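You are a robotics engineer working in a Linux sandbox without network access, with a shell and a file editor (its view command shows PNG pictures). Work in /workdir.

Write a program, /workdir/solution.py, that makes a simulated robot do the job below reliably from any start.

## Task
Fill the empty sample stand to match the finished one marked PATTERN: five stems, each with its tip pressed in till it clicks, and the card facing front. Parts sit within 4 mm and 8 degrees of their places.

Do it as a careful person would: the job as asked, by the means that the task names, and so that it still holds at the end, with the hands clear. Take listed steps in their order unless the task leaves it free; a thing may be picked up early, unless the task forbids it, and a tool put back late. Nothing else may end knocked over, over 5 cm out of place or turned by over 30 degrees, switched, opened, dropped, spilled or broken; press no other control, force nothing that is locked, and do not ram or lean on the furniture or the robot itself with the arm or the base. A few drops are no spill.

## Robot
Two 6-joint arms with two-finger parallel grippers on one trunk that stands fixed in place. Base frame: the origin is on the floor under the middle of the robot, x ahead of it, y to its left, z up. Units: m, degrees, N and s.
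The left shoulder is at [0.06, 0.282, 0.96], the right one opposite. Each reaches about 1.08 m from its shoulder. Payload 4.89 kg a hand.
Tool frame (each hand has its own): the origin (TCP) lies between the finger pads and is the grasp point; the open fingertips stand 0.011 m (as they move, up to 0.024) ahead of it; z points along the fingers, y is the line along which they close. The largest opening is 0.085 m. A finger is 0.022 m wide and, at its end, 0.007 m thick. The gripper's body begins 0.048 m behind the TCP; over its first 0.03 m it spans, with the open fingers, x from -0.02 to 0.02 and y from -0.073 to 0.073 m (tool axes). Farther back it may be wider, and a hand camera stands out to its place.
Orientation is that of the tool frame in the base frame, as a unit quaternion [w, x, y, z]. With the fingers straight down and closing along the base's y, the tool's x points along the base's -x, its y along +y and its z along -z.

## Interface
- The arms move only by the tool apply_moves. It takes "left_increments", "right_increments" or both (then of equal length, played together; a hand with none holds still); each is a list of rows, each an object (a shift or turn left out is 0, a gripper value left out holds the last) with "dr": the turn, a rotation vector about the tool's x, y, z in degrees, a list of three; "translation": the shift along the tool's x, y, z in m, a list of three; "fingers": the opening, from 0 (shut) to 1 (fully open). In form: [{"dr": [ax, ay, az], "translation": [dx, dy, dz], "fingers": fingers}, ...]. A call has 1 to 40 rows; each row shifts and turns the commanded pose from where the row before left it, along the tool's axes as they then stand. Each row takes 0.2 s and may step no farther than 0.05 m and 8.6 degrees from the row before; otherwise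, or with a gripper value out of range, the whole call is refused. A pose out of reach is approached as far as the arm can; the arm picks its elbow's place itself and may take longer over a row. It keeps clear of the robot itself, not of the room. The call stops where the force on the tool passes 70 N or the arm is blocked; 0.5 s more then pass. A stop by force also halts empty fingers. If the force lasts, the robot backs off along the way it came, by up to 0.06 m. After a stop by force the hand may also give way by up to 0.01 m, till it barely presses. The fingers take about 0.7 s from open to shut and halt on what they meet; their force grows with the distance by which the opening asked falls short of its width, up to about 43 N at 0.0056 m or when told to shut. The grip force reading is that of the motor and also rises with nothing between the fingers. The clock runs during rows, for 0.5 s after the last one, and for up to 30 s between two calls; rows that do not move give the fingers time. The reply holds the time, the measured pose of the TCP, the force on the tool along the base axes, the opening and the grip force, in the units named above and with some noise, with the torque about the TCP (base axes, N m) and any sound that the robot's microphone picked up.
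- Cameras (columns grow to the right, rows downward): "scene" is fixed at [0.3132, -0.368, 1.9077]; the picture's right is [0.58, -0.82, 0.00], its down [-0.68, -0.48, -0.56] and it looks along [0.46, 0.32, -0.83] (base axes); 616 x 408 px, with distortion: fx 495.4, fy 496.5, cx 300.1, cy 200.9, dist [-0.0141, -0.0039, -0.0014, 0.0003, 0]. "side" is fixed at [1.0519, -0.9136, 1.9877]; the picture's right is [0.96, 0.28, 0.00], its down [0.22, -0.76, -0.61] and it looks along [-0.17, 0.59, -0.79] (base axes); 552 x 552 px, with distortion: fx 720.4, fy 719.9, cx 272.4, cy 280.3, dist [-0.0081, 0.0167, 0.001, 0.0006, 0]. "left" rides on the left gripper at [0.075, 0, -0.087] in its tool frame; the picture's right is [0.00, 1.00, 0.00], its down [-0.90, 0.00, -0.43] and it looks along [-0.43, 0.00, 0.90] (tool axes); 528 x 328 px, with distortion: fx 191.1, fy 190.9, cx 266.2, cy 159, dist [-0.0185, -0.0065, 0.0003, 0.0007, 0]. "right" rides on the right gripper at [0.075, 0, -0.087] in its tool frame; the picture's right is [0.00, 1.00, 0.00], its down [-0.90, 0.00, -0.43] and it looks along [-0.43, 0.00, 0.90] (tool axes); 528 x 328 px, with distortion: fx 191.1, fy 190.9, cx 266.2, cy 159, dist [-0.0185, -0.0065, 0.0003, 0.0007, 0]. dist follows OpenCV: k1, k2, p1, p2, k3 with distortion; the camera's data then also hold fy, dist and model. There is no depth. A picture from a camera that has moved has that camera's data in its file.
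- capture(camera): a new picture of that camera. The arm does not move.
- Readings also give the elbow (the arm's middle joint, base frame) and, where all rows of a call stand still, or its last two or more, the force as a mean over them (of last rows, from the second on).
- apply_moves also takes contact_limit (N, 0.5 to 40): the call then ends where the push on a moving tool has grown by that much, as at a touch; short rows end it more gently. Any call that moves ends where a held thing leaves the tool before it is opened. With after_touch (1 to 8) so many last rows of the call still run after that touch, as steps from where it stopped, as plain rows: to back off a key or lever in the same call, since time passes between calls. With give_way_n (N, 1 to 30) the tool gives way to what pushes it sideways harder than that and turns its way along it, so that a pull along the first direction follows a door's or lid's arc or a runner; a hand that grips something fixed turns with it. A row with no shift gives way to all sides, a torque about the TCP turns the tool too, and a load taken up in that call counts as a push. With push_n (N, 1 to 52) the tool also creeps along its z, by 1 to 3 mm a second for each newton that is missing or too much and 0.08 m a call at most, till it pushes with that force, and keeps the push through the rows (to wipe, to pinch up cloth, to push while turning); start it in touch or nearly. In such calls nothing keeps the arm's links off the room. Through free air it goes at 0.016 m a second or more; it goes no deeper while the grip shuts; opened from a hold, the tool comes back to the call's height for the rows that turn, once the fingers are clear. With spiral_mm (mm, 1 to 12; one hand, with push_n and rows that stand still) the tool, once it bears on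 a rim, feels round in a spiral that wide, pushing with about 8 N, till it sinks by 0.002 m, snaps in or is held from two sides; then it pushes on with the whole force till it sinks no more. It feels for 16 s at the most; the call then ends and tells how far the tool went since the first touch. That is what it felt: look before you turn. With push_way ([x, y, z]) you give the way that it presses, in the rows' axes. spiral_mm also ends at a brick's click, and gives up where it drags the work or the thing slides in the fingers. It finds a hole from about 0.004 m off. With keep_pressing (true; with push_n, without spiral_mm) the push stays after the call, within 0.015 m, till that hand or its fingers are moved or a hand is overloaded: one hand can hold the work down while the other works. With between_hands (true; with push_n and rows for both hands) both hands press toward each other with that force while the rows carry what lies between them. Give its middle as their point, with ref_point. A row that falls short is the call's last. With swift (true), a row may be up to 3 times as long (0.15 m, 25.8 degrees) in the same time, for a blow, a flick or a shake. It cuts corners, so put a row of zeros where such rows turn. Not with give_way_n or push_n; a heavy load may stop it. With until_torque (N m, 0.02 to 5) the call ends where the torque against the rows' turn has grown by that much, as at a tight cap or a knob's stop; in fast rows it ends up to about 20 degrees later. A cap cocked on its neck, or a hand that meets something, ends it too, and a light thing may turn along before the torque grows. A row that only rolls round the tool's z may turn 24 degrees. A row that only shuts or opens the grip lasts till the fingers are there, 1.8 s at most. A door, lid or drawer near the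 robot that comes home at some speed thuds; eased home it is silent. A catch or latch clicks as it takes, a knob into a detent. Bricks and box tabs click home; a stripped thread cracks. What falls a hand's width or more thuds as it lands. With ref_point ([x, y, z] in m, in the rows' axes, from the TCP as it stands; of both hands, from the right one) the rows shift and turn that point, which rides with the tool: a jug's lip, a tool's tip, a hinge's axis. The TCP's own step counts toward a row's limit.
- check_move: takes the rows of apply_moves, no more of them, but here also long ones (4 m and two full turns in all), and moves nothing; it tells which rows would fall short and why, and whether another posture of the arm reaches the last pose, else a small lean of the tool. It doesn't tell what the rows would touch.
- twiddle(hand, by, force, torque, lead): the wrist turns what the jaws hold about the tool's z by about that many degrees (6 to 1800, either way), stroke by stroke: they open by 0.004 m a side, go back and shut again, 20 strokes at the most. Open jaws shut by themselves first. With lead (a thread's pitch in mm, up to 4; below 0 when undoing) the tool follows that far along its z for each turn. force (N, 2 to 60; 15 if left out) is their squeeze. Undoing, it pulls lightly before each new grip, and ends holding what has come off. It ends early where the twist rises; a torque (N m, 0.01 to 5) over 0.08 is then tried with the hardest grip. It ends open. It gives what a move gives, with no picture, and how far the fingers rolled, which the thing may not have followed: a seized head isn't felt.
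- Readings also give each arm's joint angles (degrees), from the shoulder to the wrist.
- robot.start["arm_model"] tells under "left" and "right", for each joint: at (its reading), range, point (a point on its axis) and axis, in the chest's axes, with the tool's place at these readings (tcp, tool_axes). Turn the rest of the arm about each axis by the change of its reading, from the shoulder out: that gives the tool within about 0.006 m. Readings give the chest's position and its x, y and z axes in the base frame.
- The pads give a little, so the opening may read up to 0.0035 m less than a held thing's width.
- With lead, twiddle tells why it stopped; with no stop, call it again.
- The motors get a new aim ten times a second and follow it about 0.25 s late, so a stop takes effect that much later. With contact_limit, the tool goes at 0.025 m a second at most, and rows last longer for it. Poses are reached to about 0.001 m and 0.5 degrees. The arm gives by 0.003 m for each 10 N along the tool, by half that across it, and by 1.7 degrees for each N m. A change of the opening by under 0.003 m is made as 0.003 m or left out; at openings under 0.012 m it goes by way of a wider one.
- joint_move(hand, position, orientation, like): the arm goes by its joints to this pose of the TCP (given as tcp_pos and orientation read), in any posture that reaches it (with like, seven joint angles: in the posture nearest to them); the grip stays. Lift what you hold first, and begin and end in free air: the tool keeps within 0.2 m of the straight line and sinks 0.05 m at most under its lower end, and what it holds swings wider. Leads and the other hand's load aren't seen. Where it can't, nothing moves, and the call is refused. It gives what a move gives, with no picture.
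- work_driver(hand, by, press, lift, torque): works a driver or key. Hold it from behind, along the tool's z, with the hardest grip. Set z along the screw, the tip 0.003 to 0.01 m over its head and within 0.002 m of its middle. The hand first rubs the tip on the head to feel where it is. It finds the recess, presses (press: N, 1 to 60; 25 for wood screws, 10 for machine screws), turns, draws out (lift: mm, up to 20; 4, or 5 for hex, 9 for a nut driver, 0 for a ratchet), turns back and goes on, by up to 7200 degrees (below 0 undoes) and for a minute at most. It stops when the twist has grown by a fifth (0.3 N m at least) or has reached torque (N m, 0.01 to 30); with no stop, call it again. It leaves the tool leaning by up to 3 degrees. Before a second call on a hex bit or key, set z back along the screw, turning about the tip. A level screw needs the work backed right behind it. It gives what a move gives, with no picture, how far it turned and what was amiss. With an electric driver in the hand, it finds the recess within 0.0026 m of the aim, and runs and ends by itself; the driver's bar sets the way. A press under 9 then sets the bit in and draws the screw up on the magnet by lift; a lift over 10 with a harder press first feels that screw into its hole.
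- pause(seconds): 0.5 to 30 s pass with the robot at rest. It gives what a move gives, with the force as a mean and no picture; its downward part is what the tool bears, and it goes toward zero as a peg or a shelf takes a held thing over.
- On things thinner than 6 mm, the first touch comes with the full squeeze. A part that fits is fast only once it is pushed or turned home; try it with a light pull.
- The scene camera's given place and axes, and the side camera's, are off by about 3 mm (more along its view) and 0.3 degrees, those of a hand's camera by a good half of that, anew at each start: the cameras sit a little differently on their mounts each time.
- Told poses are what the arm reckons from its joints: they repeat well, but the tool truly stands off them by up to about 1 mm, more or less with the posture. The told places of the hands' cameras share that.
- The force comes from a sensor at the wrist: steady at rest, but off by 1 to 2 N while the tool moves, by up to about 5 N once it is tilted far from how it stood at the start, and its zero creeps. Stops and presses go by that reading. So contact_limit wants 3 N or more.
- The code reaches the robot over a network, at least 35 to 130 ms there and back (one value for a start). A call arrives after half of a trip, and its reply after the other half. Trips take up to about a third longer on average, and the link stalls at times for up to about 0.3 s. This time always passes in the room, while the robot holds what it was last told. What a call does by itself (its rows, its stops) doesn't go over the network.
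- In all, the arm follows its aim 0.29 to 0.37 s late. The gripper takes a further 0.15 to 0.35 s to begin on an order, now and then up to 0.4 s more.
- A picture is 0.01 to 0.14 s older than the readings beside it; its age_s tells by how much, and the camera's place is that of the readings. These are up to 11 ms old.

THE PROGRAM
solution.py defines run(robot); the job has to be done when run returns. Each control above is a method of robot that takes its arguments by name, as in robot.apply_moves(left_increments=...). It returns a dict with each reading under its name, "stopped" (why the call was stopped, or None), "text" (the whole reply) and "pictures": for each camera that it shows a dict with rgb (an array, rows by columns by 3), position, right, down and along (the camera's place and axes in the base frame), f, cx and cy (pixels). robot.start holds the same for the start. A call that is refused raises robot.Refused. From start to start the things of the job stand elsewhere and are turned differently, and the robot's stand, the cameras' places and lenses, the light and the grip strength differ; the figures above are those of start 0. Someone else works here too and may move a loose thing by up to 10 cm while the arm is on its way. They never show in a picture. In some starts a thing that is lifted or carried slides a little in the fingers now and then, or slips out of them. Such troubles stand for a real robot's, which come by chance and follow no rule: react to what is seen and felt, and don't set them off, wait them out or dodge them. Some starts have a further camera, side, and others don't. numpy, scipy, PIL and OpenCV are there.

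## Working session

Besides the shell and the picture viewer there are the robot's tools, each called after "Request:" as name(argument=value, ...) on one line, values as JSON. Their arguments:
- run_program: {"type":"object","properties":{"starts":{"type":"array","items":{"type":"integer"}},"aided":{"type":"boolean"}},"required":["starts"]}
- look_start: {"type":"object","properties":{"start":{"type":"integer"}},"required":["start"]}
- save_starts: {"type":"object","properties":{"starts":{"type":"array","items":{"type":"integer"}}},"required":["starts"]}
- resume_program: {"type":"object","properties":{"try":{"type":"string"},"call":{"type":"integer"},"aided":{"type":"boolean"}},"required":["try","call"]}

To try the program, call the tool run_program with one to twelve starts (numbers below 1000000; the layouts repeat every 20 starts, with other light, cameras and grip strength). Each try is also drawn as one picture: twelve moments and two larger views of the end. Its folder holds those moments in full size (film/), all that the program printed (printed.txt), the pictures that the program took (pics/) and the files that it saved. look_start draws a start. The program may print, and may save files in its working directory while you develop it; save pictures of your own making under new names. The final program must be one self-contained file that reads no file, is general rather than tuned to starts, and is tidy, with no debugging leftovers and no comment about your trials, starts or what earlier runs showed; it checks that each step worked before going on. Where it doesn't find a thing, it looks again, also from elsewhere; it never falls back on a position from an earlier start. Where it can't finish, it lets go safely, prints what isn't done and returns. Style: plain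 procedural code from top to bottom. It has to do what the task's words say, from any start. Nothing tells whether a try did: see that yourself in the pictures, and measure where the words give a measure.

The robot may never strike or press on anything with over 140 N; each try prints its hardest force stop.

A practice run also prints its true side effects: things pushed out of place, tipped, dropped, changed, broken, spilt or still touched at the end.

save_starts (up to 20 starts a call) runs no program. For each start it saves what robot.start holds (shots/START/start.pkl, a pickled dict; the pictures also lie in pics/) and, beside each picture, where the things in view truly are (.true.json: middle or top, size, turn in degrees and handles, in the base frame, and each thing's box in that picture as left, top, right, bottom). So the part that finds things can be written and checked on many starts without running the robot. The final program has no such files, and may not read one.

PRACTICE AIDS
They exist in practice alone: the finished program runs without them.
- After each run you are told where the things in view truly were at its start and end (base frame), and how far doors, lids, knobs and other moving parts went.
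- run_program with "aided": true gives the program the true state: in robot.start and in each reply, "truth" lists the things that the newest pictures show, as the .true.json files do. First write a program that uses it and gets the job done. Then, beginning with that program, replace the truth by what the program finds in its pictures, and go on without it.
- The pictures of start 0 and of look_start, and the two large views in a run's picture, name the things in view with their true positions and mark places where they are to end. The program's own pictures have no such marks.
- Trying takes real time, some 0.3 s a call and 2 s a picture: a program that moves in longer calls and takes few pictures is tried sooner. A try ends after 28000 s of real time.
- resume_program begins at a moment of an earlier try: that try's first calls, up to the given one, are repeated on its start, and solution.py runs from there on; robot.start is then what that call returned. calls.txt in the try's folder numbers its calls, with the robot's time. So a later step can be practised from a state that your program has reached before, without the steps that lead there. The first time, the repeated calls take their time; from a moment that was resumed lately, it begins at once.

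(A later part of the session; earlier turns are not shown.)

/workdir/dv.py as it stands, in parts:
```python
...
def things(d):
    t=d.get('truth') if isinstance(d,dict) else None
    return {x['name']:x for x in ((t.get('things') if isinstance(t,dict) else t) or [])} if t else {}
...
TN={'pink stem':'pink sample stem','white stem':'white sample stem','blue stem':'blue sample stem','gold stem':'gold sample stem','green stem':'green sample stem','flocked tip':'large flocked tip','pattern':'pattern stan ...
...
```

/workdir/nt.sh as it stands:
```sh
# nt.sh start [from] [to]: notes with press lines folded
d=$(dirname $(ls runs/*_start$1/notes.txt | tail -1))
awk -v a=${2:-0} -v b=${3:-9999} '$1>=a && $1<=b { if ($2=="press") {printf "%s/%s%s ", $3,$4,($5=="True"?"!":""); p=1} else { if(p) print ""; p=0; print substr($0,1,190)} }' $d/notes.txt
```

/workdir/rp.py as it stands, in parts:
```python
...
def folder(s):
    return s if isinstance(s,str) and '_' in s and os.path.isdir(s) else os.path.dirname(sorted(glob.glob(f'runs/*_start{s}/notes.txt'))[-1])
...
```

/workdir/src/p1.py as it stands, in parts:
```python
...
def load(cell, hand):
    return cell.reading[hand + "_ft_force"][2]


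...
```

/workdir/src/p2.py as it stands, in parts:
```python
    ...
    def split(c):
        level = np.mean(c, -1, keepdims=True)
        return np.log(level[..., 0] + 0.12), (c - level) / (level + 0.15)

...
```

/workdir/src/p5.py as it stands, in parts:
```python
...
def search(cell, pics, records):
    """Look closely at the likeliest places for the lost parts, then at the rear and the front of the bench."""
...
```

Request:
run_program(starts=[238,239,240,241,242,243,244,245,246,247], aided=true)

```text
start 238: the program ran to its end; ended at 898 s after 435 calls; force stops 0; side effects: none; picture: runs/036_start238/film.png
truly, at the start (base frame, m): empty sample stand middle [0.853, -0.114, 0.765], turned -103.0 degrees; header card middle [0.902, -0.37, 0.808], turned -90.0 degrees; pink sample stem middle [0.763, 0.098, 0.784], turned -92.0 degrees; white sample stem middle [0.768, 0.236, 0.784], turned -92.0 degrees; blue sample stem middle [0.761, 0.052, 0.784], turned -92.0 degrees; gold sample stem middle [0.766, 0.19, 0.784], turned -92.0 degrees; green sample stem middle [0.764, 0.144, 0.784], turned -92.0 degrees; mascara brush middle [0.948, -0.347, 0.754], turned 167.0 degrees; silicone tip middle [0.778, -0.442, 0.756], turned -90.0 degrees; large flocked tip middle [0.827, -0.413, 0.774], turned -90.0 degrees; steel ball tip middle [0.827, -0.371, 0.771], turned -90.0 degrees; lip brush middle [0.765, -0.086, 0.754], turned -28.0 degrees; stem board middle [0.764, 0.144, 0.756], turned -92.0 degrees; tip board middle [0.862, -0.37, 0.765], turned -90.0 degrees
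truly, at the end (base frame, m): empty sample stand middle [0.854, -0.113, 0.765], turned -105.0 degrees; header card middle [0.878, -0.121, 0.813], turned -105.0 degrees; pink sample stem middle [0.862, -0.028, 0.785], turned -151.0 degrees; white sample stem middle [0.852, -0.069, 0.785], turned -120.0 degrees; blue sample stem middle [0.841, -0.109, 0.785], turned -121.0 degrees; gold sample stem middle [0.83, -0.15, 0.785], turned -120.0 degrees; green sample stem middle [0.819, -0.191, 0.785], turned -121.0 degrees; mascara brush middle [0.862, -0.028, 0.824], turned -168.0 degrees; silicone tip middle [0.852, -0.069, 0.821], turned -127.0 degrees; large flocked tip middle [0.841, -0.109, 0.822], turned -59.0 degrees; steel ball tip middle [0.83, -0.15, 0.819], turned -59.0 degrees; lip brush middle [0.819, -0.191, 0.824], turned -123.0 degrees; tip tray middle [0.795, 0.519, 0.757], turned 0.0 degrees; mobile phone middle [0.8, 0.6, 0.754], turned -87.0 degrees
truly, parts that move: staking pin slides from 0 (shut) to 6 (open) mm: -0 at the start, -0 to -0 on the way, -0 at the end; right press trigger slides from 0 (shut) to 3 (open) mm: -0 at the start, -0 to -0 on the way, -0 at the end
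The stand matches the pattern.

start 239: the program ran to its end; ended at 2203 s after 977 calls; force stops 0; side effects: none; picture: runs/036_start239/film.png
truly, at the start (base frame, m): empty sample stand middle [0.791, -0.074, 0.765], turned -96.0 degrees; header card middle [0.798, -0.325, 0.808], turned -92.0 degrees; pink sample stem middle [0.666, 0.129, 0.784], turned -79.0 degrees; white sample stem middle [0.64, 0.265, 0.784], turned -79.0 degrees; blue sample stem middle [0.674, 0.084, 0.784], turned -79.0 degrees; gold sample stem middle [0.649, 0.22, 0.784], turned -79.0 degrees; green sample stem middle [0.657, 0.175, 0.784], turned -79.0 degrees; mascara brush middle [0.662, -0.251, 0.754], turned -143.0 degrees; silicone tip middle [0.72, -0.407, 0.773], turned -92.0 degrees; large flocked tip middle [0.722, -0.365, 0.774], turned -92.0 degrees; steel ball tip middle [0.723, -0.323, 0.771], turned -92.0 degrees; lip brush middle [0.844, -0.238, 0.754], turned -6.0 degrees; stem board middle [0.657, 0.175, 0.756], turned -79.0 degrees; pattern stand middle [0.803, 0.216, 0.803], turned -84.0 degrees; applicator wand middle [0.909, 0.386, 0.763], turned 179.0 degrees; tip board middle [0.758, -0.324, 0.765], turned -92.0 degrees
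truly, at the end (base frame, m): empty sample stand middle [0.788, -0.07, 0.765], turned -96.0 degrees; header card middle [0.81, -0.072, 0.813], turned -96.0 degrees; pink sample stem middle [0.784, 0.015, 0.785], turned -131.0 degrees; white sample stem middle [0.779, -0.026, 0.785], turned -99.0 degrees; blue sample stem middle [0.774, -0.068, 0.785], turned -100.0 degrees; gold sample stem middle [0.77, -0.11, 0.785], turned -94.0 degrees; green sample stem middle [0.765, -0.152, 0.785], turned -99.0 degrees; mascara brush middle [0.784, 0.015, 0.824], turned -116.0 degrees; silicone tip middle [0.779, -0.026, 0.821], turned -54.0 degrees; large flocked tip middle [0.774, -0.068, 0.822], turned -54.0 degrees; steel ball tip middle [0.77, -0.11, 0.819], turned -54.0 degrees; lip brush middle [0.768, -0.151, 0.828], turned -162.0 degrees; tip tray middle [0.695, 0.569, 0.757], turned 0.0 degrees; mobile phone middle [0.7, 0.65, 0.754], turned -87.0 degrees; tip board middle [0.759, -0.324, 0.765], turned -91.0 degrees
truly, parts that move: right press trigger slides from 0 (shut) to 3 (open) mm: -0 at the start, -0 to -0 on the way, -0 at the end; staking pin slides from 0 (shut) to 6 (open) mm: -0 at the start, -0 to -0 on the way, -0 at the end
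Setback: the mascara brush is no longer where it was
Setback: the lip brush has not clicked
Setback: the lip brush has not clicked
Not done: lip brush

start 240: the program ran to its end; ended at 845 s after 412 calls; force stops 0; side effects: none; picture: runs/036_start240/film.png
truly, at the start (base frame, m): empty sample stand middle [0.857, -0.108, 0.765], turned -82.0 degrees; header card middle [0.906, -0.38, 0.808], turned -90.0 degrees; pink sample stem middle [0.748, 0.11, 0.784], turned -94.0 degrees; white sample stem middle [0.758, 0.248, 0.784], turned -94.0 degrees; blue sample stem middle [0.744, 0.064, 0.784], turned -94.0 degrees; gold sample stem middle [0.755, 0.202, 0.784], turned -94.0 degrees; green sample stem middle [0.751, 0.156, 0.784], turned -94.0 degrees; mascara brush middle [0.938, -0.151, 0.754], turned 152.0 degrees; silicone tip middle [0.759, -0.403, 0.756], turned -20.0 degrees; large flocked tip middle [0.828, -0.464, 0.775], turned 117.0 degrees; steel ball tip middle [0.831, -0.38, 0.771], turned -90.0 degrees; lip brush middle [0.769, -0.099, 0.754], turned -172.0 degrees; stem board middle [0.751, 0.156, 0.756], turned -94.0 degrees
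truly, at the end (base frame, m): empty sample stand middle [0.857, -0.108, 0.765], turned -81.0 degrees; header card middle [0.88, -0.104, 0.813], turned -82.0 degrees; pink sample stem middle [0.831, -0.027, 0.785], turned -131.0 degrees; white sample stem middle [0.837, -0.068, 0.785], turned -101.0 degrees; blue sample stem middle [0.843, -0.111, 0.785], turned -101.0 degrees; gold sample stem middle [0.85, -0.151, 0.785], turned -127.0 degrees; green sample stem middle [0.856, -0.193, 0.785], turned -101.0 degrees; mascara brush middle [0.831, -0.027, 0.824], turned 125.0 degrees; silicone tip middle [0.837, -0.068, 0.821], turned -159.0 degrees; large flocked tip middle [0.843, -0.11, 0.822], turned 165.0 degrees; steel ball tip middle [0.85, -0.151, 0.819], turned -36.0 degrees; lip brush middle [0.856, -0.193, 0.824], turned 166.0 degrees; tip tray middle [0.795, 0.519, 0.757], turned 0.0 degrees; mobile phone middle [0.8, 0.6, 0.754], turned -87.0 degrees
truly, parts that move: right press trigger slides from 0 (shut) to 3 (open) mm: -0 at the start, -0 to -0 on the way, -0 at the end; staking pin slides from 0 (shut) to 6 (open) mm: -0 at the start, -0 to -0 on the way, -0 at the end
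The stand matches the pattern.

start 241: the program ran to its end; ended at 1072 s after 500 calls; force stops 0; side effects: none; picture: runs/036_start241/film.png
truly, at the start (base frame, m): empty sample stand middle [0.9, -0.026, 0.765], turned -91.0 degrees; header card middle [0.907, -0.28, 0.808], turned -91.0 degrees; pink sample stem middle [0.76, 0.177, 0.784], turned -83.0 degrees; white sample stem middle [0.742, 0.315, 0.784], turned -83.0 degrees; blue sample stem middle [0.765, 0.131, 0.784], turned -83.0 degrees; gold sample stem middle [0.748, 0.269, 0.784], turned -83.0 degrees; green sample stem middle [0.754, 0.223, 0.784], turned -83.0 degrees; mascara brush middle [0.945, -0.347, 0.754], turned -42.0 degrees; silicone tip middle [0.835, -0.456, 0.756], turned -117.0 degrees; large flocked tip middle [0.832, -0.321, 0.774], turned -91.0 degrees; steel ball tip middle [0.832, -0.279, 0.771], turned -91.0 degrees; lip brush middle [0.813, -0.127, 0.754], turned -156.0 degrees; stem board middle [0.754, 0.223, 0.756], turned -83.0 degrees; tip board middle [0.867, -0.28, 0.765], turned -91.0 degrees; pattern stand middle [0.893, 0.244, 0.803], turned -92.0 degrees
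truly, at the end (base frame, m): empty sample stand middle [0.898, -0.024, 0.765], turned -91.0 degrees; header card middle [0.92, -0.024, 0.813], turned -91.0 degrees; pink sample stem middle [0.886, 0.06, 0.785], turned -136.0 degrees; white sample stem middle [0.885, 0.018, 0.785], turned -99.0 degrees; blue sample stem middle [0.884, -0.024, 0.785], turned -100.0 degrees; gold sample stem middle [0.883, -0.066, 0.785], turned -76.0 degrees; green sample stem middle [0.882, -0.108, 0.785], turned -98.0 degrees; mascara brush middle [0.886, 0.06, 0.824], turned -147.0 degrees; silicone tip middle [0.885, 0.018, 0.822], turned -171.0 degrees; large flocked tip middle [0.884, -0.024, 0.822], turned -71.0 degrees; steel ball tip middle [0.883, -0.066, 0.819], turned -47.0 degrees; lip brush middle [0.882, -0.108, 0.824], turned -114.0 degrees; tip tray middle [0.795, 0.619, 0.757], turned 0.0 degrees
truly, parts that move: staking pin slides from 0 (shut) to 6 (open) mm: -0 at the start, -0 to -0 on the way, -0 at the end; right press trigger slides from 0 (shut) to 3 (open) mm: -0 at the start, -0 to -0 on the way, -0 at the end
Setback: the mascara brush slipped out of the fingers
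The stand matches the pattern.

start 242: the program ran to its end; ended at 794 s after 416 calls; force stops 0; side effects: none; picture: runs/036_start242/film.png
truly, at the start (base frame, m): empty sample stand middle [0.699, -0.033, 0.765], turned -85.0 degrees; header card middle [0.706, -0.28, 0.808], turned -90.0 degrees; pink sample stem middle [0.553, 0.172, 0.784], turned -88.0 degrees; white sample stem middle [0.548, 0.311, 0.784], turned -88.0 degrees; blue sample stem middle [0.554, 0.126, 0.784], turned -88.0 degrees; gold sample stem middle [0.549, 0.264, 0.784], turned -88.0 degrees; green sample stem middle [0.551, 0.218, 0.784], turned -88.0 degrees; mascara brush middle [0.517, -0.076, 0.754], turned -149.0 degrees; silicone tip middle [0.631, -0.364, 0.773], turned -90.0 degrees; large flocked tip middle [0.631, -0.322, 0.774], turned -90.0 degrees; steel ball tip middle [0.631, -0.28, 0.771], turned -90.0 degrees; lip brush middle [0.686, -0.463, 0.754], turned -78.0 degrees; stem board middle [0.551, 0.218, 0.756], turned -88.0 degrees; pattern stand middle [0.69, 0.247, 0.803], turned -90.0 degrees; tip board middle [0.666, -0.28, 0.765], turned -90.0 degrees; right press trigger middle [0.798, 0.073, 0.785], slid to -0.0 (shut 0.0, open 0.003)
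truly, at the end (base frame, m): empty sample stand middle [0.697, -0.034, 0.765], turned -85.0 degrees; header card middle [0.719, -0.031, 0.813], turned -85.0 degrees; pink sample stem middle [0.677, 0.049, 0.785], turned -137.0 degrees; white sample stem middle [0.68, 0.007, 0.785], turned -100.0 degrees; blue sample stem middle [0.683, -0.035, 0.785], turned -99.0 degrees; gold sample stem middle [0.686, -0.077, 0.785], turned -99.0 degrees; green sample stem middle [0.691, -0.118, 0.785], turned -75.0 degrees; mascara brush middle [0.677, 0.049, 0.824], turned -111.0 degrees; silicone tip middle [0.68, 0.007, 0.821], turned -40.0 degrees; large flocked tip middle [0.683, -0.035, 0.822], turned -76.0 degrees; steel ball tip middle [0.686, -0.077, 0.819], turned -40.0 degrees; lip brush middle [0.691, -0.118, 0.824], turned -118.0 degrees; tip tray middle [0.595, 0.619, 0.757], turned 0.0 degrees; mobile phone middle [0.6, 0.7, 0.754], turned -87.0 degrees; stem board middle [0.551, 0.219, 0.756], turned -88.0 degrees; tip board middle [0.665, -0.28, 0.765], turned -90.0 degrees
truly, parts that move: right press trigger slides from 0 (shut) to 3 (open) mm: -0 at the start, -0 to -0 on the way, -0 at the end; staking pin slides from 0 (shut) to 6 (open) mm: -0 at the start, -0 to -0 on the way, -0 at the end
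The stand matches the pattern.

start 243: the program ran to its end; ended at 821 s after 443 calls; force stops 0; side effects: none; picture: runs/036_start243/film.png
truly, at the start (base frame, m): empty sample stand middle [0.78, 0.044, 0.765], turned -89.0 degrees; header card middle [0.803, -0.208, 0.808], turned -86.0 degrees; pink sample stem middle [0.675, 0.247, 0.784], turned -93.0 degrees; white sample stem middle [0.682, 0.385, 0.784], turned -93.0 degrees; blue sample stem middle [0.672, 0.201, 0.784], turned -93.0 degrees; gold sample stem middle [0.679, 0.339, 0.784], turned -93.0 degrees; green sample stem middle [0.677, 0.293, 0.784], turned -93.0 degrees; mascara brush middle [0.673, -0.395, 0.754], turned -170.0 degrees; silicone tip middle [0.598, -0.371, 0.756], turned -123.0 degrees; large flocked tip middle [0.732, -0.255, 0.774], turned -86.0 degrees; steel ball tip middle [0.729, -0.213, 0.771], turned -86.0 degrees; lip brush middle [0.688, 0.146, 0.754], turned -85.0 degrees; tip board middle [0.764, -0.211, 0.765], turned -86.0 degrees; stem board middle [0.677, 0.293, 0.756], turned -93.0 degrees; pattern stand middle [0.795, 0.33, 0.803], turned -98.0 degrees; finished wand middle [0.947, -0.181, 0.763], turned 88.0 degrees
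truly, at the end (base frame, m): empty sample stand middle [0.779, 0.044, 0.765], turned -89.0 degrees; header card middle [0.801, 0.044, 0.813], turned -89.0 degrees; pink sample stem middle [0.764, 0.127, 0.785], turned -135.0 degrees; white sample stem middle [0.765, 0.085, 0.785], turned -106.0 degrees; blue sample stem middle [0.766, 0.043, 0.785], turned -106.0 degrees; gold sample stem middle [0.766, 0.001, 0.785], turned -106.0 degrees; green sample stem middle [0.767, -0.041, 0.785], turned -106.0 degrees; mascara brush middle [0.764, 0.127, 0.824], turned -157.0 degrees; silicone tip middle [0.765, 0.085, 0.821], turned -112.0 degrees; large flocked tip middle [0.766, 0.043, 0.822], turned -39.0 degrees; steel ball tip middle [0.766, 0.001, 0.819], turned -39.0 degrees; lip brush middle [0.767, -0.041, 0.824], turned -123.0 degrees; tip tray middle [0.695, 0.669, 0.757], turned 0.0 degrees; stem board middle [0.677, 0.293, 0.756], turned -93.0 degrees; flocked tip middle [0.738, 0.658, 0.757], turned -75.0 degrees; flocked tip middle [0.734, 0.667, 0.757], turned -81.0 degrees
truly, parts that move: right press trigger slides from 0 (shut) to 3 (open) mm: -0 at the start, -0 to -0 on the way, -0 at the end; staking pin slides from 0 (shut) to 6 (open) mm: -0 at the start, -0 to -0 on the way, -0 at the end
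The stand matches the pattern.

start 244: the program ran to its end; ended at 2170 s after 927 calls; force stops 0; side effects: none; picture: runs/036_start244/film.png
truly, at the start (base frame, m): empty sample stand middle [0.876, 0.028, 0.765], turned -93.0 degrees; header card middle [0.906, -0.23, 0.808], turned -90.0 degrees; pink sample stem middle [0.771, 0.25, 0.784], turned -91.0 degrees; white sample stem middle [0.774, 0.389, 0.784], turned -91.0 degrees; blue sample stem middle [0.77, 0.204, 0.784], turned -91.0 degrees; gold sample stem middle [0.773, 0.343, 0.784], turned -91.0 degrees; green sample stem middle [0.772, 0.297, 0.784], turned -91.0 degrees; mascara brush middle [0.931, -0.12, 0.754], turned -178.0 degrees; silicone tip middle [0.836, -0.441, 0.756], turned -50.0 degrees; large flocked tip middle [0.831, -0.272, 0.774], turned -90.0 degrees; steel ball tip middle [0.831, -0.23, 0.771], turned -90.0 degrees; lip brush middle [0.723, -0.122, 0.754], turned -159.0 degrees; stem board middle [0.772, 0.297, 0.756], turned -91.0 degrees; pattern stand middle [0.9, 0.31, 0.803], turned -93.0 degrees; tip tray middle [0.795, 0.669, 0.757], turned 0.0 degrees
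truly, at the end (base frame, m): empty sample stand middle [0.874, 0.026, 0.765], turned -93.0 degrees; header card middle [0.893, 0.024, 0.813], turned -93.0 degrees; pink sample stem middle [0.865, 0.111, 0.785], turned -140.0 degrees; white sample stem middle [0.862, 0.069, 0.785], turned -109.0 degrees; blue sample stem middle [0.86, 0.027, 0.785], turned -109.0 degrees; gold sample stem middle [0.858, -0.015, 0.785], turned -108.0 degrees; green sample stem middle [0.855, -0.058, 0.785], turned -110.0 degrees; mascara brush middle [1.02, -0.122, 0.754], turned 128.0 degrees; silicone tip middle [0.862, 0.069, 0.821], turned -123.0 degrees; large flocked tip middle [0.86, 0.027, 0.822], turned -48.0 degrees; steel ball tip middle [0.858, -0.015, 0.819], turned -48.0 degrees; lip brush middle [0.855, -0.058, 0.824], turned -154.0 degrees
truly, parts that move: right press trigger slides from 0 (shut) to 3 (open) mm: -0 at the start, -0 to -0 on the way, -0 at the end; staking pin slides from 0 (shut) to 6 (open) mm: -0 at the start, -0 to -0 on the way, -0 at the end
Setback: the fingers did not get hold of the mascara brush
Setback: the mascara brush is no longer where it was
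Setback: the fingers did not get hold of the mascara brush
Setback: the fingers did not get hold of the mascara brush
Setback: the fingers did not get hold of the mascara brush
Setback: the fingers did not get hold of the mascara brush
Not done: mascara brush

start 245: the program ran to its end; ended at 2089 s after 890 calls; force stops 0; side effects: stem blue on the floor; picture: runs/036_start245/film.png
truly, at the start (base frame, m): empty sample stand middle [0.866, -0.124, 0.765], turned -86.0 degrees; header card middle [0.906, -0.38, 0.808], turned -90.0 degrees; pink sample stem middle [0.764, 0.067, 0.784], turned -76.0 degrees; white sample stem middle [0.73, 0.201, 0.784], turned -76.0 degrees; blue sample stem middle [0.775, 0.022, 0.784], turned -76.0 degrees; gold sample stem middle [0.741, 0.157, 0.784], turned -76.0 degrees; green sample stem middle [0.752, 0.112, 0.784], turned -76.0 degrees; mascara brush middle [0.922, -0.56, 0.754], turned -98.0 degrees; silicone tip middle [0.714, -0.433, 0.756], turned 129.0 degrees; large flocked tip middle [0.831, -0.422, 0.774], turned -90.0 degrees; steel ball tip middle [0.831, -0.38, 0.771], turned -90.0 degrees; lip brush middle [0.722, -0.32, 0.754], turned 119.0 degrees; stem board middle [0.752, 0.112, 0.756], turned -76.0 degrees; tip board middle [0.866, -0.38, 0.765], turned -90.0 degrees; pattern stand middle [0.897, 0.175, 0.803], turned -98.0 degrees; flocked tip middle [0.764, 0.529, 0.757], turned -67.0 degrees
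truly, at the end (base frame, m): empty sample stand middle [0.863, -0.122, 0.765], turned -86.0 degrees; header card middle [0.885, -0.12, 0.813], turned -86.0 degrees; pink sample stem middle [0.843, -0.039, 0.785], turned -115.0 degrees; white sample stem middle [0.846, -0.081, 0.785], turned -82.0 degrees; blue sample stem middle [0.647, -0.083, 0.009], turned -70.0 degrees; gold sample stem middle [0.852, -0.165, 0.785], turned -111.0 degrees; green sample stem middle [0.855, -0.207, 0.785], turned -27.0 degrees; mascara brush middle [0.843, -0.039, 0.824], turned -155.0 degrees; silicone tip middle [0.846, -0.081, 0.821], turned -114.0 degrees; large flocked tip middle [0.83, -0.422, 0.774], turned -90.0 degrees; steel ball tip middle [0.852, -0.165, 0.819], turned -43.0 degrees; lip brush middle [0.855, -0.206, 0.824], turned -111.0 degrees; tip tray middle [0.795, 0.519, 0.757], turned 0.0 degrees; mobile phone middle [0.8, 0.6, 0.754], turned -87.0 degrees
truly, parts that move: staking pin slides from 0 (shut) to 6 (open) mm: -0 at the start, -0 to -0 on the way, -0 at the end; right press trigger slides from 0 (shut) to 3 (open) mm: -0 at the start, -0 to -0 on the way, -0 at the end
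Setback: the blue stem slipped out of the fingers
Not done: blue stem, flocked tip

start 246: the program ran to its end; ended at 806 s after 407 calls; force stops 0; side effects: none; picture: runs/036_start246/film.png
truly, at the start (base frame, m): empty sample stand middle [0.862, 0.038, 0.765], turned -97.0 degrees; header card middle [0.906, -0.23, 0.808], turned -90.0 degrees; pink sample stem middle [0.781, 0.249, 0.784], turned -90.0 degrees; white sample stem middle [0.781, 0.387, 0.784], turned -90.0 degrees; blue sample stem middle [0.781, 0.202, 0.784], turned -90.0 degrees; gold sample stem middle [0.781, 0.341, 0.784], turned -90.0 degrees; green sample stem middle [0.781, 0.295, 0.784], turned -90.0 degrees; mascara brush middle [0.749, -0.29, 0.754], turned -149.0 degrees; silicone tip middle [0.831, -0.314, 0.773], turned -90.0 degrees; large flocked tip middle [0.831, -0.272, 0.774], turned -90.0 degrees; steel ball tip middle [0.831, -0.23, 0.771], turned -90.0 degrees; lip brush middle [0.749, -0.139, 0.754], turned 114.0 degrees; stem board middle [0.781, 0.295, 0.756], turned -90.0 degrees; tip board middle [0.866, -0.23, 0.765], turned -90.0 degrees; pattern stand middle [0.895, 0.337, 0.803], turned -99.0 degrees
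truly, at the end (base frame, m): empty sample stand middle [0.863, 0.038, 0.765], turned -97.0 degrees; header card middle [0.884, 0.036, 0.813], turned -97.0 degrees; pink sample stem middle [0.86, 0.124, 0.785], turned -142.0 degrees; white sample stem middle [0.854, 0.082, 0.785], turned -112.0 degrees; blue sample stem middle [0.849, 0.041, 0.785], turned -112.0 degrees; gold sample stem middle [0.843, -0.001, 0.785], turned -113.0 degrees; green sample stem middle [0.839, -0.043, 0.785], turned -112.0 degrees; mascara brush middle [0.86, 0.124, 0.824], turned -117.0 degrees; silicone tip middle [0.854, 0.082, 0.821], turned -52.0 degrees; large flocked tip middle [0.849, 0.041, 0.822], turned -53.0 degrees; steel ball tip middle [0.843, -0.001, 0.819], turned -53.0 degrees; lip brush middle [0.839, -0.043, 0.824], turned -123.0 degrees
truly, parts that move: right press trigger slides from 0 (shut) to 3 (open) mm: -0 at the start, -0 to -0 on the way, -0 at the end; staking pin slides from 0 (shut) to 6 (open) mm: -0 at the start, -0 to -0 on the way, -0 at the end
Setback: the lip brush is no longer where it was
The stand matches the pattern.

start 247: the program ran to its end; ended at 841 s after 427 calls; force stops 0; side effects: none; picture: runs/036_start247/film.png
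truly, at the start (base frame, m): empty sample stand middle [0.662, 0.104, 0.765], turned -90.0 degrees; header card middle [0.706, -0.18, 0.808], turned -90.0 degrees; pink sample stem middle [0.565, 0.296, 0.784], turned -90.0 degrees; white sample stem middle [0.565, 0.435, 0.784], turned -90.0 degrees; blue sample stem middle [0.565, 0.25, 0.784], turned -90.0 degrees; gold sample stem middle [0.565, 0.389, 0.784], turned -90.0 degrees; green sample stem middle [0.565, 0.342, 0.784], turned -90.0 degrees; mascara brush middle [0.607, -0.06, 0.754], turned 154.0 degrees; silicone tip middle [0.706, -0.372, 0.756], turned -125.0 degrees; large flocked tip middle [0.631, -0.222, 0.774], turned -90.0 degrees; steel ball tip middle [0.631, -0.18, 0.771], turned -90.0 degrees; lip brush middle [0.571, -0.291, 0.754], turned -88.0 degrees; pattern stand middle [0.688, 0.367, 0.803], turned -81.0 degrees; stem board middle [0.565, 0.342, 0.756], turned -90.0 degrees; tip board middle [0.666, -0.18, 0.765], turned -90.0 degrees; staking pin middle [0.835, 0.239, 0.796], slid to -0.0 (shut 0.0, open 0.006)
truly, at the end (base frame, m): empty sample stand middle [0.664, 0.105, 0.765], turned -91.0 degrees; header card middle [0.686, 0.104, 0.813], turned -91.0 degrees; pink sample stem middle [0.651, 0.189, 0.785], turned -136.0 degrees; white sample stem middle [0.65, 0.147, 0.785], turned -105.0 degrees; blue sample stem middle [0.65, 0.105, 0.785], turned -106.0 degrees; gold sample stem middle [0.649, 0.063, 0.785], turned -105.0 degrees; green sample stem middle [0.649, 0.021, 0.785], turned -106.0 degrees; mascara brush middle [0.651, 0.189, 0.824], turned 157.0 degrees; silicone tip middle [0.65, 0.147, 0.821], turned -125.0 degrees; large flocked tip middle [0.65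, 0.105, 0.822], turned -46.0 degrees; steel ball tip middle [0.649, 0.063, 0.819], turned -46.0 degrees; lip brush middle [0.649, 0.021, 0.824], turned -158.0 degrees; stem board middle [0.565, 0.342, 0.756], turned -90.0 degrees; tip tray middle [0.595, 0.719, 0.757], turned 0.0 degrees; pattern stand middle [0.688, 0.367, 0.803], turned -81.0 degrees; flocked tip middle [0.638, 0.708, 0.757], turned -75.0 degrees
truly, parts that move: staking pin slides from 0 (shut) to 6 (open) mm: -0 at the start, -0 to -0 on the way, -0 at the end; right press trigger slides from 0 (shut) to 3 (open) mm: -0 at the start, -0 to -0 on the way, -0 at the end
Setback: the lip brush is no longer where it was
The stand matches the pattern.
```

```bash
cd /workdir; sh nt.sh 239 395 1000 | grep -v 'spot\|found\|lift\|card \[\|suspects' | cut -c1-210 | head -90
```

```text
396 width 36.1
410 fits 3 [[lip 1.4]] lip brush [0.658 -0.173 0.754] [0.679 -0.732 0.052] None
412 sight lip brush 1.7 [-1.9 -0.967 -0.000]
415 pick lip brush right False -0.027
416 width 7.1
423 goal lip brush 0.384 0.637 [0.375 -0.185 0.389] [0.178 -0.116 -0.000] [0.241 -0.003 0.371]
426 held lip brush 1.6 0 0.633 [-2.7 0.296 0.682] [0.632 -0.406 -0.000]
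429 held lip brush 1.4 -4 0.531 [-0.792 0.112 0.949] [0.329 -3.8 0.011]
432 held lip brush 1.4 -4 0.565 [-0.593 0.153 1.0] [0.361 -7.7 0.013]
433 peck [0.000 0.000]
5.1/5.8 6.0/5.6 7.3/5.1 8.0/4.2 9.4/3.9 10.7/3.5 13.0/3.3 14.9/2.9 15.8/2.2 16.2/1.4 16.0/-0.019 15.9/-0.519 16.0/-2.6 15.9/-3.1 16.3/-4.9 
450 SETBACK the lip brush has not clicked
469 standing [[pin 0.530] [whi 0.624] [blu 0.632] [gol 0.544] [gre 0.585] [mas 0.353] [sil 0.705] [flo 0.706] [ste 0.433]]
475 fits 3 [[lip 0.612]] lip brush [0.763 -0.150 0.824] [0.000 0.000 1.0] 9
481 fits 3 [[lip 0.435]] lip brush [0.770 -0.153 0.793] [0.703 -0.445 -0.556] None
483 fits 1 [[lip 0.645]] lip brush [0.807 -0.383 0.768] [0.093 0.994 0.052] None
512 fits 3 [[lip 0.588]] lip brush [0.570 0.221 0.754] [0.007 0.999 0.052] None
519 fits 3 [[lip 0.544]] lip brush [0.569 -0.517 0.754] [0.139 -0.989 0.052] None
525 fits 3 [[lip 0.484]] lip brush [0.739 -0.152 0.754] [-0.160 -0.986 0.052] None
532 fits 3 [[lip 0.403]] lip brush [0.593 0.209 0.754] [0.068 0.996 0.052] None
550 standing [[pin 0.552] [whi 0.638] [blu 0.648] [gol 0.544] [gre 0.588] [mas 0.343] [sil 0.688] [flo 0.689] [ste 0.487]]
556 fits 3 [[lip 0.975]] lip brush [0.764 -0.151 0.824] [0.000 0.000 1.0] 9
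562 fits 3 [[lip 0.268]] lip brush [0.770 -0.109 0.824] [0.000 0.000 1.0] 8
591 fits 3 [[lip 0.626]] lip brush [0.570 0.228 0.754] [0.005 0.999 0.052] None
597 fits 3 [[lip 0.314]] lip brush [0.592 0.100 0.754] [-0.009 0.999 0.052] None
603 fits 3 [[lip 0.399]] lip brush [0.593 0.220 0.754] [0.071 -0.996 0.052] None
610 fits 3 [[lip 0.473]] lip brush [0.749 -0.103 0.754] [0.294 0.954 0.052] None
612 sight lip brush 0.713 [1.2 -1.2 0.000]
616 pick lip brush right False -0.162
617 width 8.5
1.7/-0.375 4.0/-0.557 5.8/-0.757 7.3/-0.939 9.0/-1.4 
624 SETBACK the lip brush has not clicked
642 standing [[pin 0.547] [whi 0.616] [blu 0.643] [gol 0.564] [gre 0.560] [mas 0.324] [sil 0.697] [flo 0.711] [ste 0.465]]
648 fits 3 [[lip 0.537]] lip brush [0.783 -0.149 0.787] [0.000 0.000 1.0] None
654 fits 3 [[lip 0.450]] lip brush [0.775 -0.155 0.801] [-0.539 0.320 0.779] None
661 fits 3 [[lip 0.513]] lip brush [0.807 0.047 0.754] [0.991 -0.126 0.052] None
691 fits 3 [[lip 0.629]] lip brush [0.570 0.215 0.754] [0.041 0.998 0.052] None
698 fits 3 [[lip 0.470]] lip brush [0.597 -0.130 0.754] [-0.083 0.995 0.052] None
704 fits 3 [[lip 0.465]] lip brush [0.572 -0.530 0.754] [-0.229 0.972 0.052] None
711 fits 3 [[lip 0.327]] lip brush [0.595 0.224 0.754] [-0.263 0.964 0.052] None
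729 standing [[pin 0.530] [whi 0.626] [blu 0.631] [gol 0.563] [gre 0.603] [mas 0.344] [sil 0.697] [flo 0.682] [ste 0.421]]
735 fits 3 [[lip 0.525]] lip brush [0.780 -0.149 0.800] [-0.411 -0.042 0.910] None
741 fits 3 [[lip 0.729]] lip brush [0.775 -0.105 0.788] [0.000 0.000 1.0] None
748 fits 3 [[lip 0.512]] lip brush [0.807 0.048 0.754] [0.981 -0.189 0.052] None
778 fits 3 [[lip 0.654]] lip brush [0.570 0.220 0.754] [-0.020 0.998 0.052] None
785 fits 3 [[lip 0.453]] lip brush [0.596 -0.540 0.754] [-0.173 -0.983 0.052] None
792 fits 3 [[lip 0.363]] lip brush [0.598 0.253 0.754] [-0.096 -0.994 0.052] None
798 fits 3 [[lip 0.600]] lip brush [0.702 0.097 0.754] [-0.149 0.987 0.052] None
816 standing [[pin 0.541] [whi 0.636] [blu 0.649] [gol 0.542] [gre 0.615] [mas 0.328] [sil 0.668] [flo 0.702] [ste 0.494]]
822 fits 3 [[lip 0.617]] lip brush [0.781 -0.148 0.794] [-0.461 0.039 0.887] None
828 fits 3 [[lip 0.556]] lip brush [0.778 -0.157 0.802] [-0.594 0.476 0.649] None
835 fits 3 [[lip 0.530]] lip brush [0.807 0.044 0.754] [0.997 -0.048 0.052] None
865 fits 3 [[lip 0.616]] lip brush [0.570 0.220 0.754] [0.042 0.998 0.052] None
871 fits 3 [[lip 0.642]] lip brush [0.569 0.233 0.754] [-0.024 0.998 0.052] None
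877 fits 3 [[lip 0.416]] lip brush [0.593 0.209 0.754] [-0.081 -0.995 0.052] None
883 fits 3 [[lip 0.385]] lip brush [0.593 0.185 0.754] [-0.068 0.996 0.052] None
901 standing [[pin 0.526] [whi 0.618] [blu 0.646] [gol 0.539] [gre 0.596] [mas 0.325] [sil 0.700] [flo 0.692] [ste 0.422]]
907 fits 3 [[lip 0.736]] lip brush [0.763 -0.150 0.824] [0.000 0.000 1.0] 9
913 fits 3 [[lip 0.374]] lip brush [0.773 -0.154 0.801] [0.549 -0.327 -0.770] None
919 fits 3 [[lip 0.146]] lip brush [0.773 -0.109 0.774] [0.224 -0.973 0.052] None
926 fits 3 [[lip 0.564]] lip brush [0.794 0.046 0.754] [-0.999 -0.002 0.052] None
956 fits 3 [[lip 0.581]] lip brush [0.570 0.219 0.754] [-0.012 -0.999 0.052] None
963 fits 3 [[lip 0.412]] lip brush [0.597 -0.133 0.754] [-0.077 0.996 0.052] None
970 fits 3 [[lip 0.377]] lip brush [0.592 0.104 0.754] [0.066 0.996 0.052] None
976 fits 3 [[lip 0.372]] lip brush [0.575 0.220 0.754] [-0.211 -0.976 0.052] None
977 END real 1370.9 cpu 165.1 sim 2202.8
```

```bash
cd /workdir; sh nt.sh 245 0 200 | grep -v 'spot\|found' | cut -c1-180 | grep -B12 -A6 SETBACK; python3 ev.py 036 245 241; cat tt.py
```

```text
89 goal white stem 0.708 0.653 [-0.032 -0.272 0.028] [-0.074 0.027 0.161] [2.1 1.5 1.8]
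92 held white stem 1.6 0 0.779 [-0.209 -0.877 0.157] [-1.3 -0.792 -0.000]
95 held white stem 1.6 0 0.749 [-0.699 -0.853 0.250] [-1.4 0.164 -0.000]
96 peck [0.000 0.000]
97 lower True 0.443
102 sight blue stem 1.0 [0.000 -0.250 0.000]
105 pick blue stem right False -0.765
106 width 6.4
107 lift -0.800 6.1
108 lift -0.900 6.1
109 lift -0.400 6.1
110 HEARD thud
110 SETBACK the blue stem slipped out of the fingers
111 HEARD thud
128 card [0.406 0.006]
128 standing [[gol 0.002] [gre 0.010] [flo 0.482] [ste 0.514] [pin 0.618] [whi 0.762]]
128 suspects [[0.842 0.753 0.101] [0.841 0.742 0.147] [0.724 0.763 0.068] [0.723 0.763 0.144] [0.699 0.742 0.147] [0.646 0.732 0.201]]
135 fits 3 [[blu 0.663] [gol 0.435] [gre 1.4]] green stem [0.751 0.110 0.789] [0.000 0.000 1.0] None
135 fits 3 [[blu 0.415] [gol 0.584]] gold stem [0.751 0.146 0.760] [0.548 -0.435 -0.715] None
241
   239 SETBACK the mascara brush slipped out of the fingers
   239 fell mascara brush [ 0.755 -0.154  0.78 ]->[ 0.785 -0.11   0.754] tilt 94
   500 END real 777.0 cpu 66.2 sim 1072.4
245
   110 SETBACK the blue stem slipped out of the fingers
   110 fell blue stem [0.775 0.021 0.809]->[ 0.556 -0.155  0.27 ] tilt 125
   111 JUMP blue stem [ 0.556 -0.155  0.27 ]->[ 0.647 -0.083  0.009] tilt 90
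   890 END real 1269.1 cpu 161.8 sim 2088.8
# truth of one thing along calls: tt.py start from to name hand
from rp import *
from scipy.spatial.transform import Rotation as R
s,a,b,name,h=sys.argv[1:6]; L=pickle.load(open(folder(s)+'/log.pkl','rb'))
for i in range(int(a),int(b)+1):
    n,k,r=L[i]
    if not isinstance(r,dict) or h+'_orientation' not in r: continue
    t=[v for kk,v in things(r).items() if kk.startswith(name) or kk.startswith('large '+name)]
    w,x,y,z=r[h+'_orientation']; M=R.from_quat([x,y,z,w]).as_matrix(); p=np.array(r[h+'_tcp_pos'])
    print(i,n[:5],''.join(kk[0] for kk in k),len(next(iter(k.values()))),p,'z',M[:,2].round(2),'o %.1f'%(r[h+'_opening']*1000),np.array(r[h+'_ft_force']),r.get('heard') or '',*[(np.array(v['centre']),v['tilt'],((np.array(v['centre'])-p)@M*1000).round(0)) for v in t[:1]],str(r.get('stopped') or '')[:40])
```

```bash
cd /workdir; python3 tt.py 245 100 112 blue right; python3 tt.py 239 420 450 lip right; sh nt.sh 239 370 396 | cut -c1-200; python3 - <<'E'
from rp import *
L=pickle.load(open(folder('245')+'/log.pkl','rb'))
n,k,r=L[110]; print(len(k['right_increments']),r['time_s']-L[109][2]['time_s'],r['text'])
E
```

```text
100 apply l 29 [ 0.451 -0.5    1.001] z [ 0. -0. -1.] o 19.5 [ 0.5 -0.3  0.1]  (array([0.775, 0.022, 0.784]), 0, array([-323.,  523.,  217.])) 
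101 apply r 25 [0.761 0.023 0.852] z [ 0.61 -0.   -0.79] o 50.9 [ 0.4  1.7 -0.8]  (array([0.775, 0.022, 0.784]), 0, array([31., -1., 62.])) 
103 apply r 4 [0.761 0.022 0.852] z [ 0.62 -0.01 -0.79] o 23.7 [-0.1  1.8 -0.9]  (array([0.775, 0.022, 0.784]), 0, array([31.,  1., 62.])) 
104 apply rc 9 [0.761 0.022 0.821] z [ 0.62 -0.01 -0.79] o 23.7 [-0.3  1.6 -1.2]  (array([0.775, 0.022, 0.784]), 0, array([12.,  0., 37.])) 
105 apply rc 5 [0.761 0.022 0.812] z [ 0.62 -0.01 -0.79] o 23.7 [ 0.4  1.5 -0.6]  (array([0.775, 0.022, 0.784]), 0, array([ 7.,  0., 31.])) 
106 apply r 1 [0.761 0.022 0.812] z [ 0.62 -0.01 -0.79] o 6.4 [ 0.1  1.9 -0.5]  (array([0.775, 0.021, 0.784]), 1, array([ 7., -1., 31.])) 
107 apply r 5 [0.761 0.022 0.821] z [ 0.62 -0.01 -0.79] o 6.1 [ 0.   1.6 -1.7]  (array([0.775, 0.021, 0.793]), 1, array([ 7., -1., 31.])) 
108 apply r 5 [0.762 0.022 0.828] z [ 0.62 -0.01 -0.79] o 6.1 [ 0.   1.5 -1.8]  (array([0.775, 0.021, 0.8  ]), 1, array([ 7., -1., 30.])) 
109 apply r 5 [0.761 0.022 0.837] z [ 0.62 -0.01 -0.79] o 6.1 [ 0.4  1.6 -1.3]  (array([0.775, 0.021, 0.809]), 1, array([ 7., -1., 31.])) 
110 apply r 22 [ 0.768 -0.093  0.932] z [ 0.47  0.33 -0.82] o 0.0 [ 0.6  1.2 -1.1] thud (array([ 0.556, -0.155,  0.27 ]), 125, array([550.,  74., 423.])) stopped in row 12 (right hand): the held
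111 apply r 21 [ 0.451 -0.5    0.999] z [ 0.  0. -1.] o 0.0 [-0.4  0.4 -0.2] thud (array([ 0.647, -0.083,  0.009]), 90, array([-194.,  415.,  992.])) 
112 apply l 19 [ 0.451 -0.5    0.999] z [ 0.  0. -1.] o 0.0 [-0.4  0.2  0.5]  (array([ 0.647, -0.083,  0.009]), 90, array([-194.,  415.,  992.])) 
420 apply r 28 [ 0.745 -0.163  0.883] z [ 0.55  0.43 -0.72] o 7.1 [ 2.4  0.5 -1.7]  (array([ 0.762, -0.15 ,  0.875]), 1, array([-9., -1., 21.])) 
421 apply l 26 [ 0.745 -0.163  0.883] z [ 0.55  0.43 -0.72] o 7.1 [ 2.5  0.3 -1.6]  (array([ 0.762, -0.15 ,  0.875]), 0, array([-9., -1., 21.])) 
424 apply r 5 [ 0.747 -0.166  0.854] z [ 0.55  0.43 -0.72] o 7.1 [ 2.5  0.6 -1.5]  (array([ 0.764, -0.153,  0.846]), 1, array([-10.,  -0.,  20.])) 
427 apply r 4 [ 0.749 -0.164  0.845] z [ 0.55  0.42 -0.72] o 7.1 [ 2.7  0.4 -0.9]  (array([ 0.766, -0.151,  0.837]), 2, array([-10.,   0.,  21.])) 
430 apply r 4 [ 0.749 -0.165  0.851] z [ 0.51  0.4  -0.76] o 7.1 [ 2.4  0.  -2.1]  (array([ 0.766, -0.152,  0.841]), 5, array([-10.,  -1.,  21.])) 
433 apply r 4 [ 0.75  -0.163  0.844] z [ 0.47  0.36 -0.81] o 7.1 [ 2.5 -0.3 -1.4]  (array([ 0.767, -0.151,  0.833]), 9, array([-10.,  -1.,  21.])) 
434 apply rc 4 [ 0.751 -0.163  0.839] z [ 0.47  0.36 -0.8 ] o 7.1 [2.  0.3 1.7]  (array([ 0.767, -0.151,  0.829]), 9, array([-10.,  -1.,  20.])) 
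435 apply r 3 [ 0.751 -0.163  0.839] z [ 0.47  0.36 -0.8 ] o 7.1 [1.5 0.1 3.7]  (array([ 0.767, -0.151,  0.828]), 9, array([-10.,  -0.,  21.])) 
436 apply r 3 [ 0.751 -0.163  0.839] z [ 0.47  0.36 -0.8 ] o 7.1 [1.5 0.2 4.6]  (array([ 0.767, -0.151,  0.828]), 9, array([-10.,  -0.,  21.])) 
437 apply r 3 [ 0.751 -0.163  0.838] z [ 0.47  0.36 -0.8 ] o 7.1 [1.8 0.3 5.9]  (array([ 0.767, -0.151,  0.828]), 9, array([-10.,  -0.,  20.])) 
438 apply r 3 [ 0.751 -0.163  0.837] z [ 0.47  0.36 -0.8 ] o 7.1 [1.5 0.5 6.6]  (array([ 0.767, -0.151,  0.827]), 9, array([-10.,  -0.,  20.])) 
439 apply r 3 [ 0.751 -0.163  0.837] z [ 0.48  0.37 -0.8 ] o 7.1 [1.3 0.3 8. ]  (array([ 0.767, -0.151,  0.827]), 9, array([-10.,  -0.,  20.])) 
440 apply r 3 [ 0.751 -0.164  0.837] z [ 0.48  0.37 -0.8 ] o 7.1 [1.5 0.3 9.3]  (array([ 0.767, -0.151,  0.826]), 9, array([-10.,  -0.,  21.])) 
441 apply r 3 [ 0.751 -0.163  0.836] z [ 0.48  0.37 -0.8 ] o 7.1 [ 1.8 -0.1 11.6]  (array([ 0.767, -0.151,  0.826]), 9, array([-10.,  -1.,  20.])) 
442 apply r 3 [ 0.751 -0.163  0.836] z [ 0.48  0.37 -0.8 ] o 6.9 [ 1.6  0.5 13.5]  (array([ 0.767, -0.151,  0.826]), 10, array([-10.,  -0.,  20.])) 
443 apply r 3 [ 0.751 -0.163  0.835] z [ 0.48  0.37 -0.79] o 7.1 [ 1.8  0.8 14.4]  (array([ 0.767, -0.151,  0.826]), 10, array([-10.,  -0.,  19.])) 
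444 apply r 3 [ 0.752 -0.163  0.834] z [ 0.48  0.37 -0.79] o 7.1 [ 1.8  0.8 14.8]  (array([ 0.768, -0.151,  0.826]), 11, array([-11.,  -1.,  19.])) 
445 apply r 3 [ 0.752 -0.163  0.833] z [ 0.48  0.37 -0.79] o 7.1 [ 2.1  1.  14.6]  (array([ 0.768, -0.151,  0.826]), 12, array([-12.,  -1.,  18.])) 
446 apply r 3 [ 0.751 -0.163  0.833] z [ 0.48  0.37 -0.79] o 7.1 [ 2.1  0.9 14.5]  (array([ 0.768, -0.151,  0.826]), 12, array([-12.,  -1.,  18.])) 
447 apply r 3 [ 0.752 -0.163  0.83 ] z [ 0.48  0.37 -0.79] o 7.1 [ 1.   1.  14.6]  (array([ 0.769, -0.15 ,  0.825]), 13, array([-14.,  -1.,  17.])) 
448 apply r 3 [ 0.752 -0.163  0.83 ] z [ 0.48  0.37 -0.79] o 7.1 [ 1.6  0.9 14.5]  (array([ 0.768, -0.15 ,  0.825]), 12, array([-14.,  -0.,  17.])) 
449 apply r 3 [ 0.752 -0.163  0.828] z [ 0.48  0.37 -0.79] o 7.1 [ 1.8  1.2 14.9]  (array([ 0.768, -0.15 ,  0.825]), 12, array([-15.,   0.,  15.])) 
450 apply r 1 [ 0.751 -0.163  0.829] z [ 0.48  0.37 -0.79] o 22.1 [ 1.6  0.1 -1.4]  (array([ 0.767, -0.15 ,  0.827]), 10, array([-15.,   1.,  14.])) 
373 goal card 0.359 0.934 [3.3 -0.595 -1.4] [0.089 0.064 0.099] [-1.3 -1.4 -2.4]
373 held card 2.0 0 0.776 [-0.676 -3.5 -3.9] [-0.003 0.343 -0.109]
376 held card 1.9 0 0.857 [-0.917 -0.766 -0.818] [-0.149 0.559 -0.110]
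379 held card 1.9 0 0.846 [-1.1 -1.1 -1.1] [-0.166 0.684 -0.094]
380 peck [0.000 0.000]
381 lower True 12.3
383 peck [1.6 -0.400]
384 lower True 12.3
386 peck [-1.6 -0.400]
387 lower True 0.354
391 sight lip brush 1.6 [-1.1 -1.3 -0.000]
394 pick lip brush right True -1.6
396 width 36.1
22 3.0999999999999943 51]
right joints allow a turn about the tool's z of: [190.0, -150.0]
chest position: [-0.0001, 0.0, 0.96]
chest axes: [[1.0, 0.0001, 0.0], [-0.0001, 1.0, -0.0001], [0.0, 0.0001, 1.0]]
heard: thud
stopped in row 12 (right hand): the held thing left the tool; the commanded pose is now the measured one
```

```bash
cd /workdir; cat ev.py; python3 ev.py 03 2>/dev/null | grep -v 'END\|SETBACK' | grep -B1 'fell\|JUMP' | grep -v '^--' | cut -c1-120 | head -150
```

```text
# events of a run: jumps of things that the hands did not hold, setbacks
from rp import *
NAMES={v:k for k,v in TN.items()}
for d in sorted(glob.glob(f'runs/{sys.argv[1]}_start*')):
    if len(sys.argv)>2 and d.split('start')[1] not in sys.argv[2:]: continue
    L=pickle.load(open(d+'/log.pkl','rb')); N=open(d+'/notes.txt').read().split('\n'); T={}; out=[]; tcp={}
    for i,(n,k,r) in enumerate(L):
        if not isinstance(r,dict): continue
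        prev=dict(tcp)
        for h in('left','right'):
            if h+'_tcp_pos' in r: tcp[h]=(np.array(r[h+'_tcp_pos']),r[h+'_opening'])
        for a,t in things(r).items():
            if not(a in NAMES or a in('mascara brush','silicone tip','steel ball tip','lip brush','tip board','stem board')): continue
            c=np.array(t['centre']); held=any(np.linalg.norm(c-p)<0.065 and 0.001<o<0.013 for p,o in tcp.values())
            if a in T and not held and np.linalg.norm(c-T[a][0])>0.006 and not(T[a][1] and t['tilt']<8 and c[2]>0.775):
                out.append((i,'%s %s %s->%s tilt %d'%('fell' if T[a][1] else 'JUMP',NAMES.get(a,a),T[a][0],c,t['tilt'])))
            T[a]=(c,held)
    out+=[(int(l.split()[0]),l.split(None,1)[1][:80]) for l in N if 'SETBACK' in l or 'END' in l]
    print(d[-3:]); [print('  ',*o) for o in sorted(out)]
```

```bash
cd /workdir; cat > t76.py <<'E'
# natural slips and person's moves over all logged runs
from rp import *
NAMES={v:k for k,v in TN.items()}; import re
for d in sorted(glob.glob('runs/0[2-9]*_start*')):
    if not os.path.exists(d+'/notes.txt') or not os.path.exists(d+'/log.pkl'): continue
    N=open(d+'/notes.txt').read().split('\n')
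    ev=[(int(l.split()[0]),re.search('the (.*) slipped',l)[1],'INJECT' in N[j-1] or 'INJECT' in N[j-2]) for j,l in enumerate(N) if 'slipped' in l]
    if not ev: continue
    try: L=pickle.load(open(d+'/log.pkl','rb'))
    except Exception: continue
    for i,n,inj in ev:
        def at(j):
            t=things(L[j][2]).get(TN.get(n,n)); return np.array(t['centre']) if t else None
        b=next((at(j) for j in range(i-1,0,-1) if at(j) is not None),None); e=[at(j) for j in range(i,min(i+19,len(L))) if at(j) is not None]
        if not e or b is None: continue
        h=[k for k in L[i][1] if 'incr' in k][0].split('_')[0]; r=L[i][2]; p=np.array(r[h+'_tcp_pos']); row=re.search(r'row (\d+)',str(r.get('stopped')))
        print(d[5:8],d[-3:],i,n[:9].ljust(9),'INJ' if inj else 'nat','row',row and row[1],'/',len(L[i][1][h+'_increments']),'tcp',p,'from',b,'end',e[-1],'roll %d'%(1000*np.hypot(*(e[-1]-p)[:2])),'FLOOR'*(e[-1][2]<0.7))
E
python3 t76.py > t76.out; grep -c INJ t76.out; grep -c nat t76.out; grep FLOOR t76.out; echo; grep nat t76.out | cut -c1-140
```

```text
0
0
Traceback (most recent call last):
  File "/workdir/t76.py", line 17, in <module>
    print(d[5:8],d[-3:],i,n[:9].ljust(9),'INJ' if inj else 'nat','row',row and row[1],'/',len(L[i][1][h+'_increments']),'tcp',p,'from',b,'end',e[-1],'roll %d'%(1000*np.hypot(*(e[-1]-p)[:2])),'FLOOR'*(e[-1][2]<0.7))
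                                                                                                                                                                                               ~~~~~~~^^~~~~~~~~~~~~~
TypeError: can't multiply sequence by non-int of type 'numpy.bool'
```

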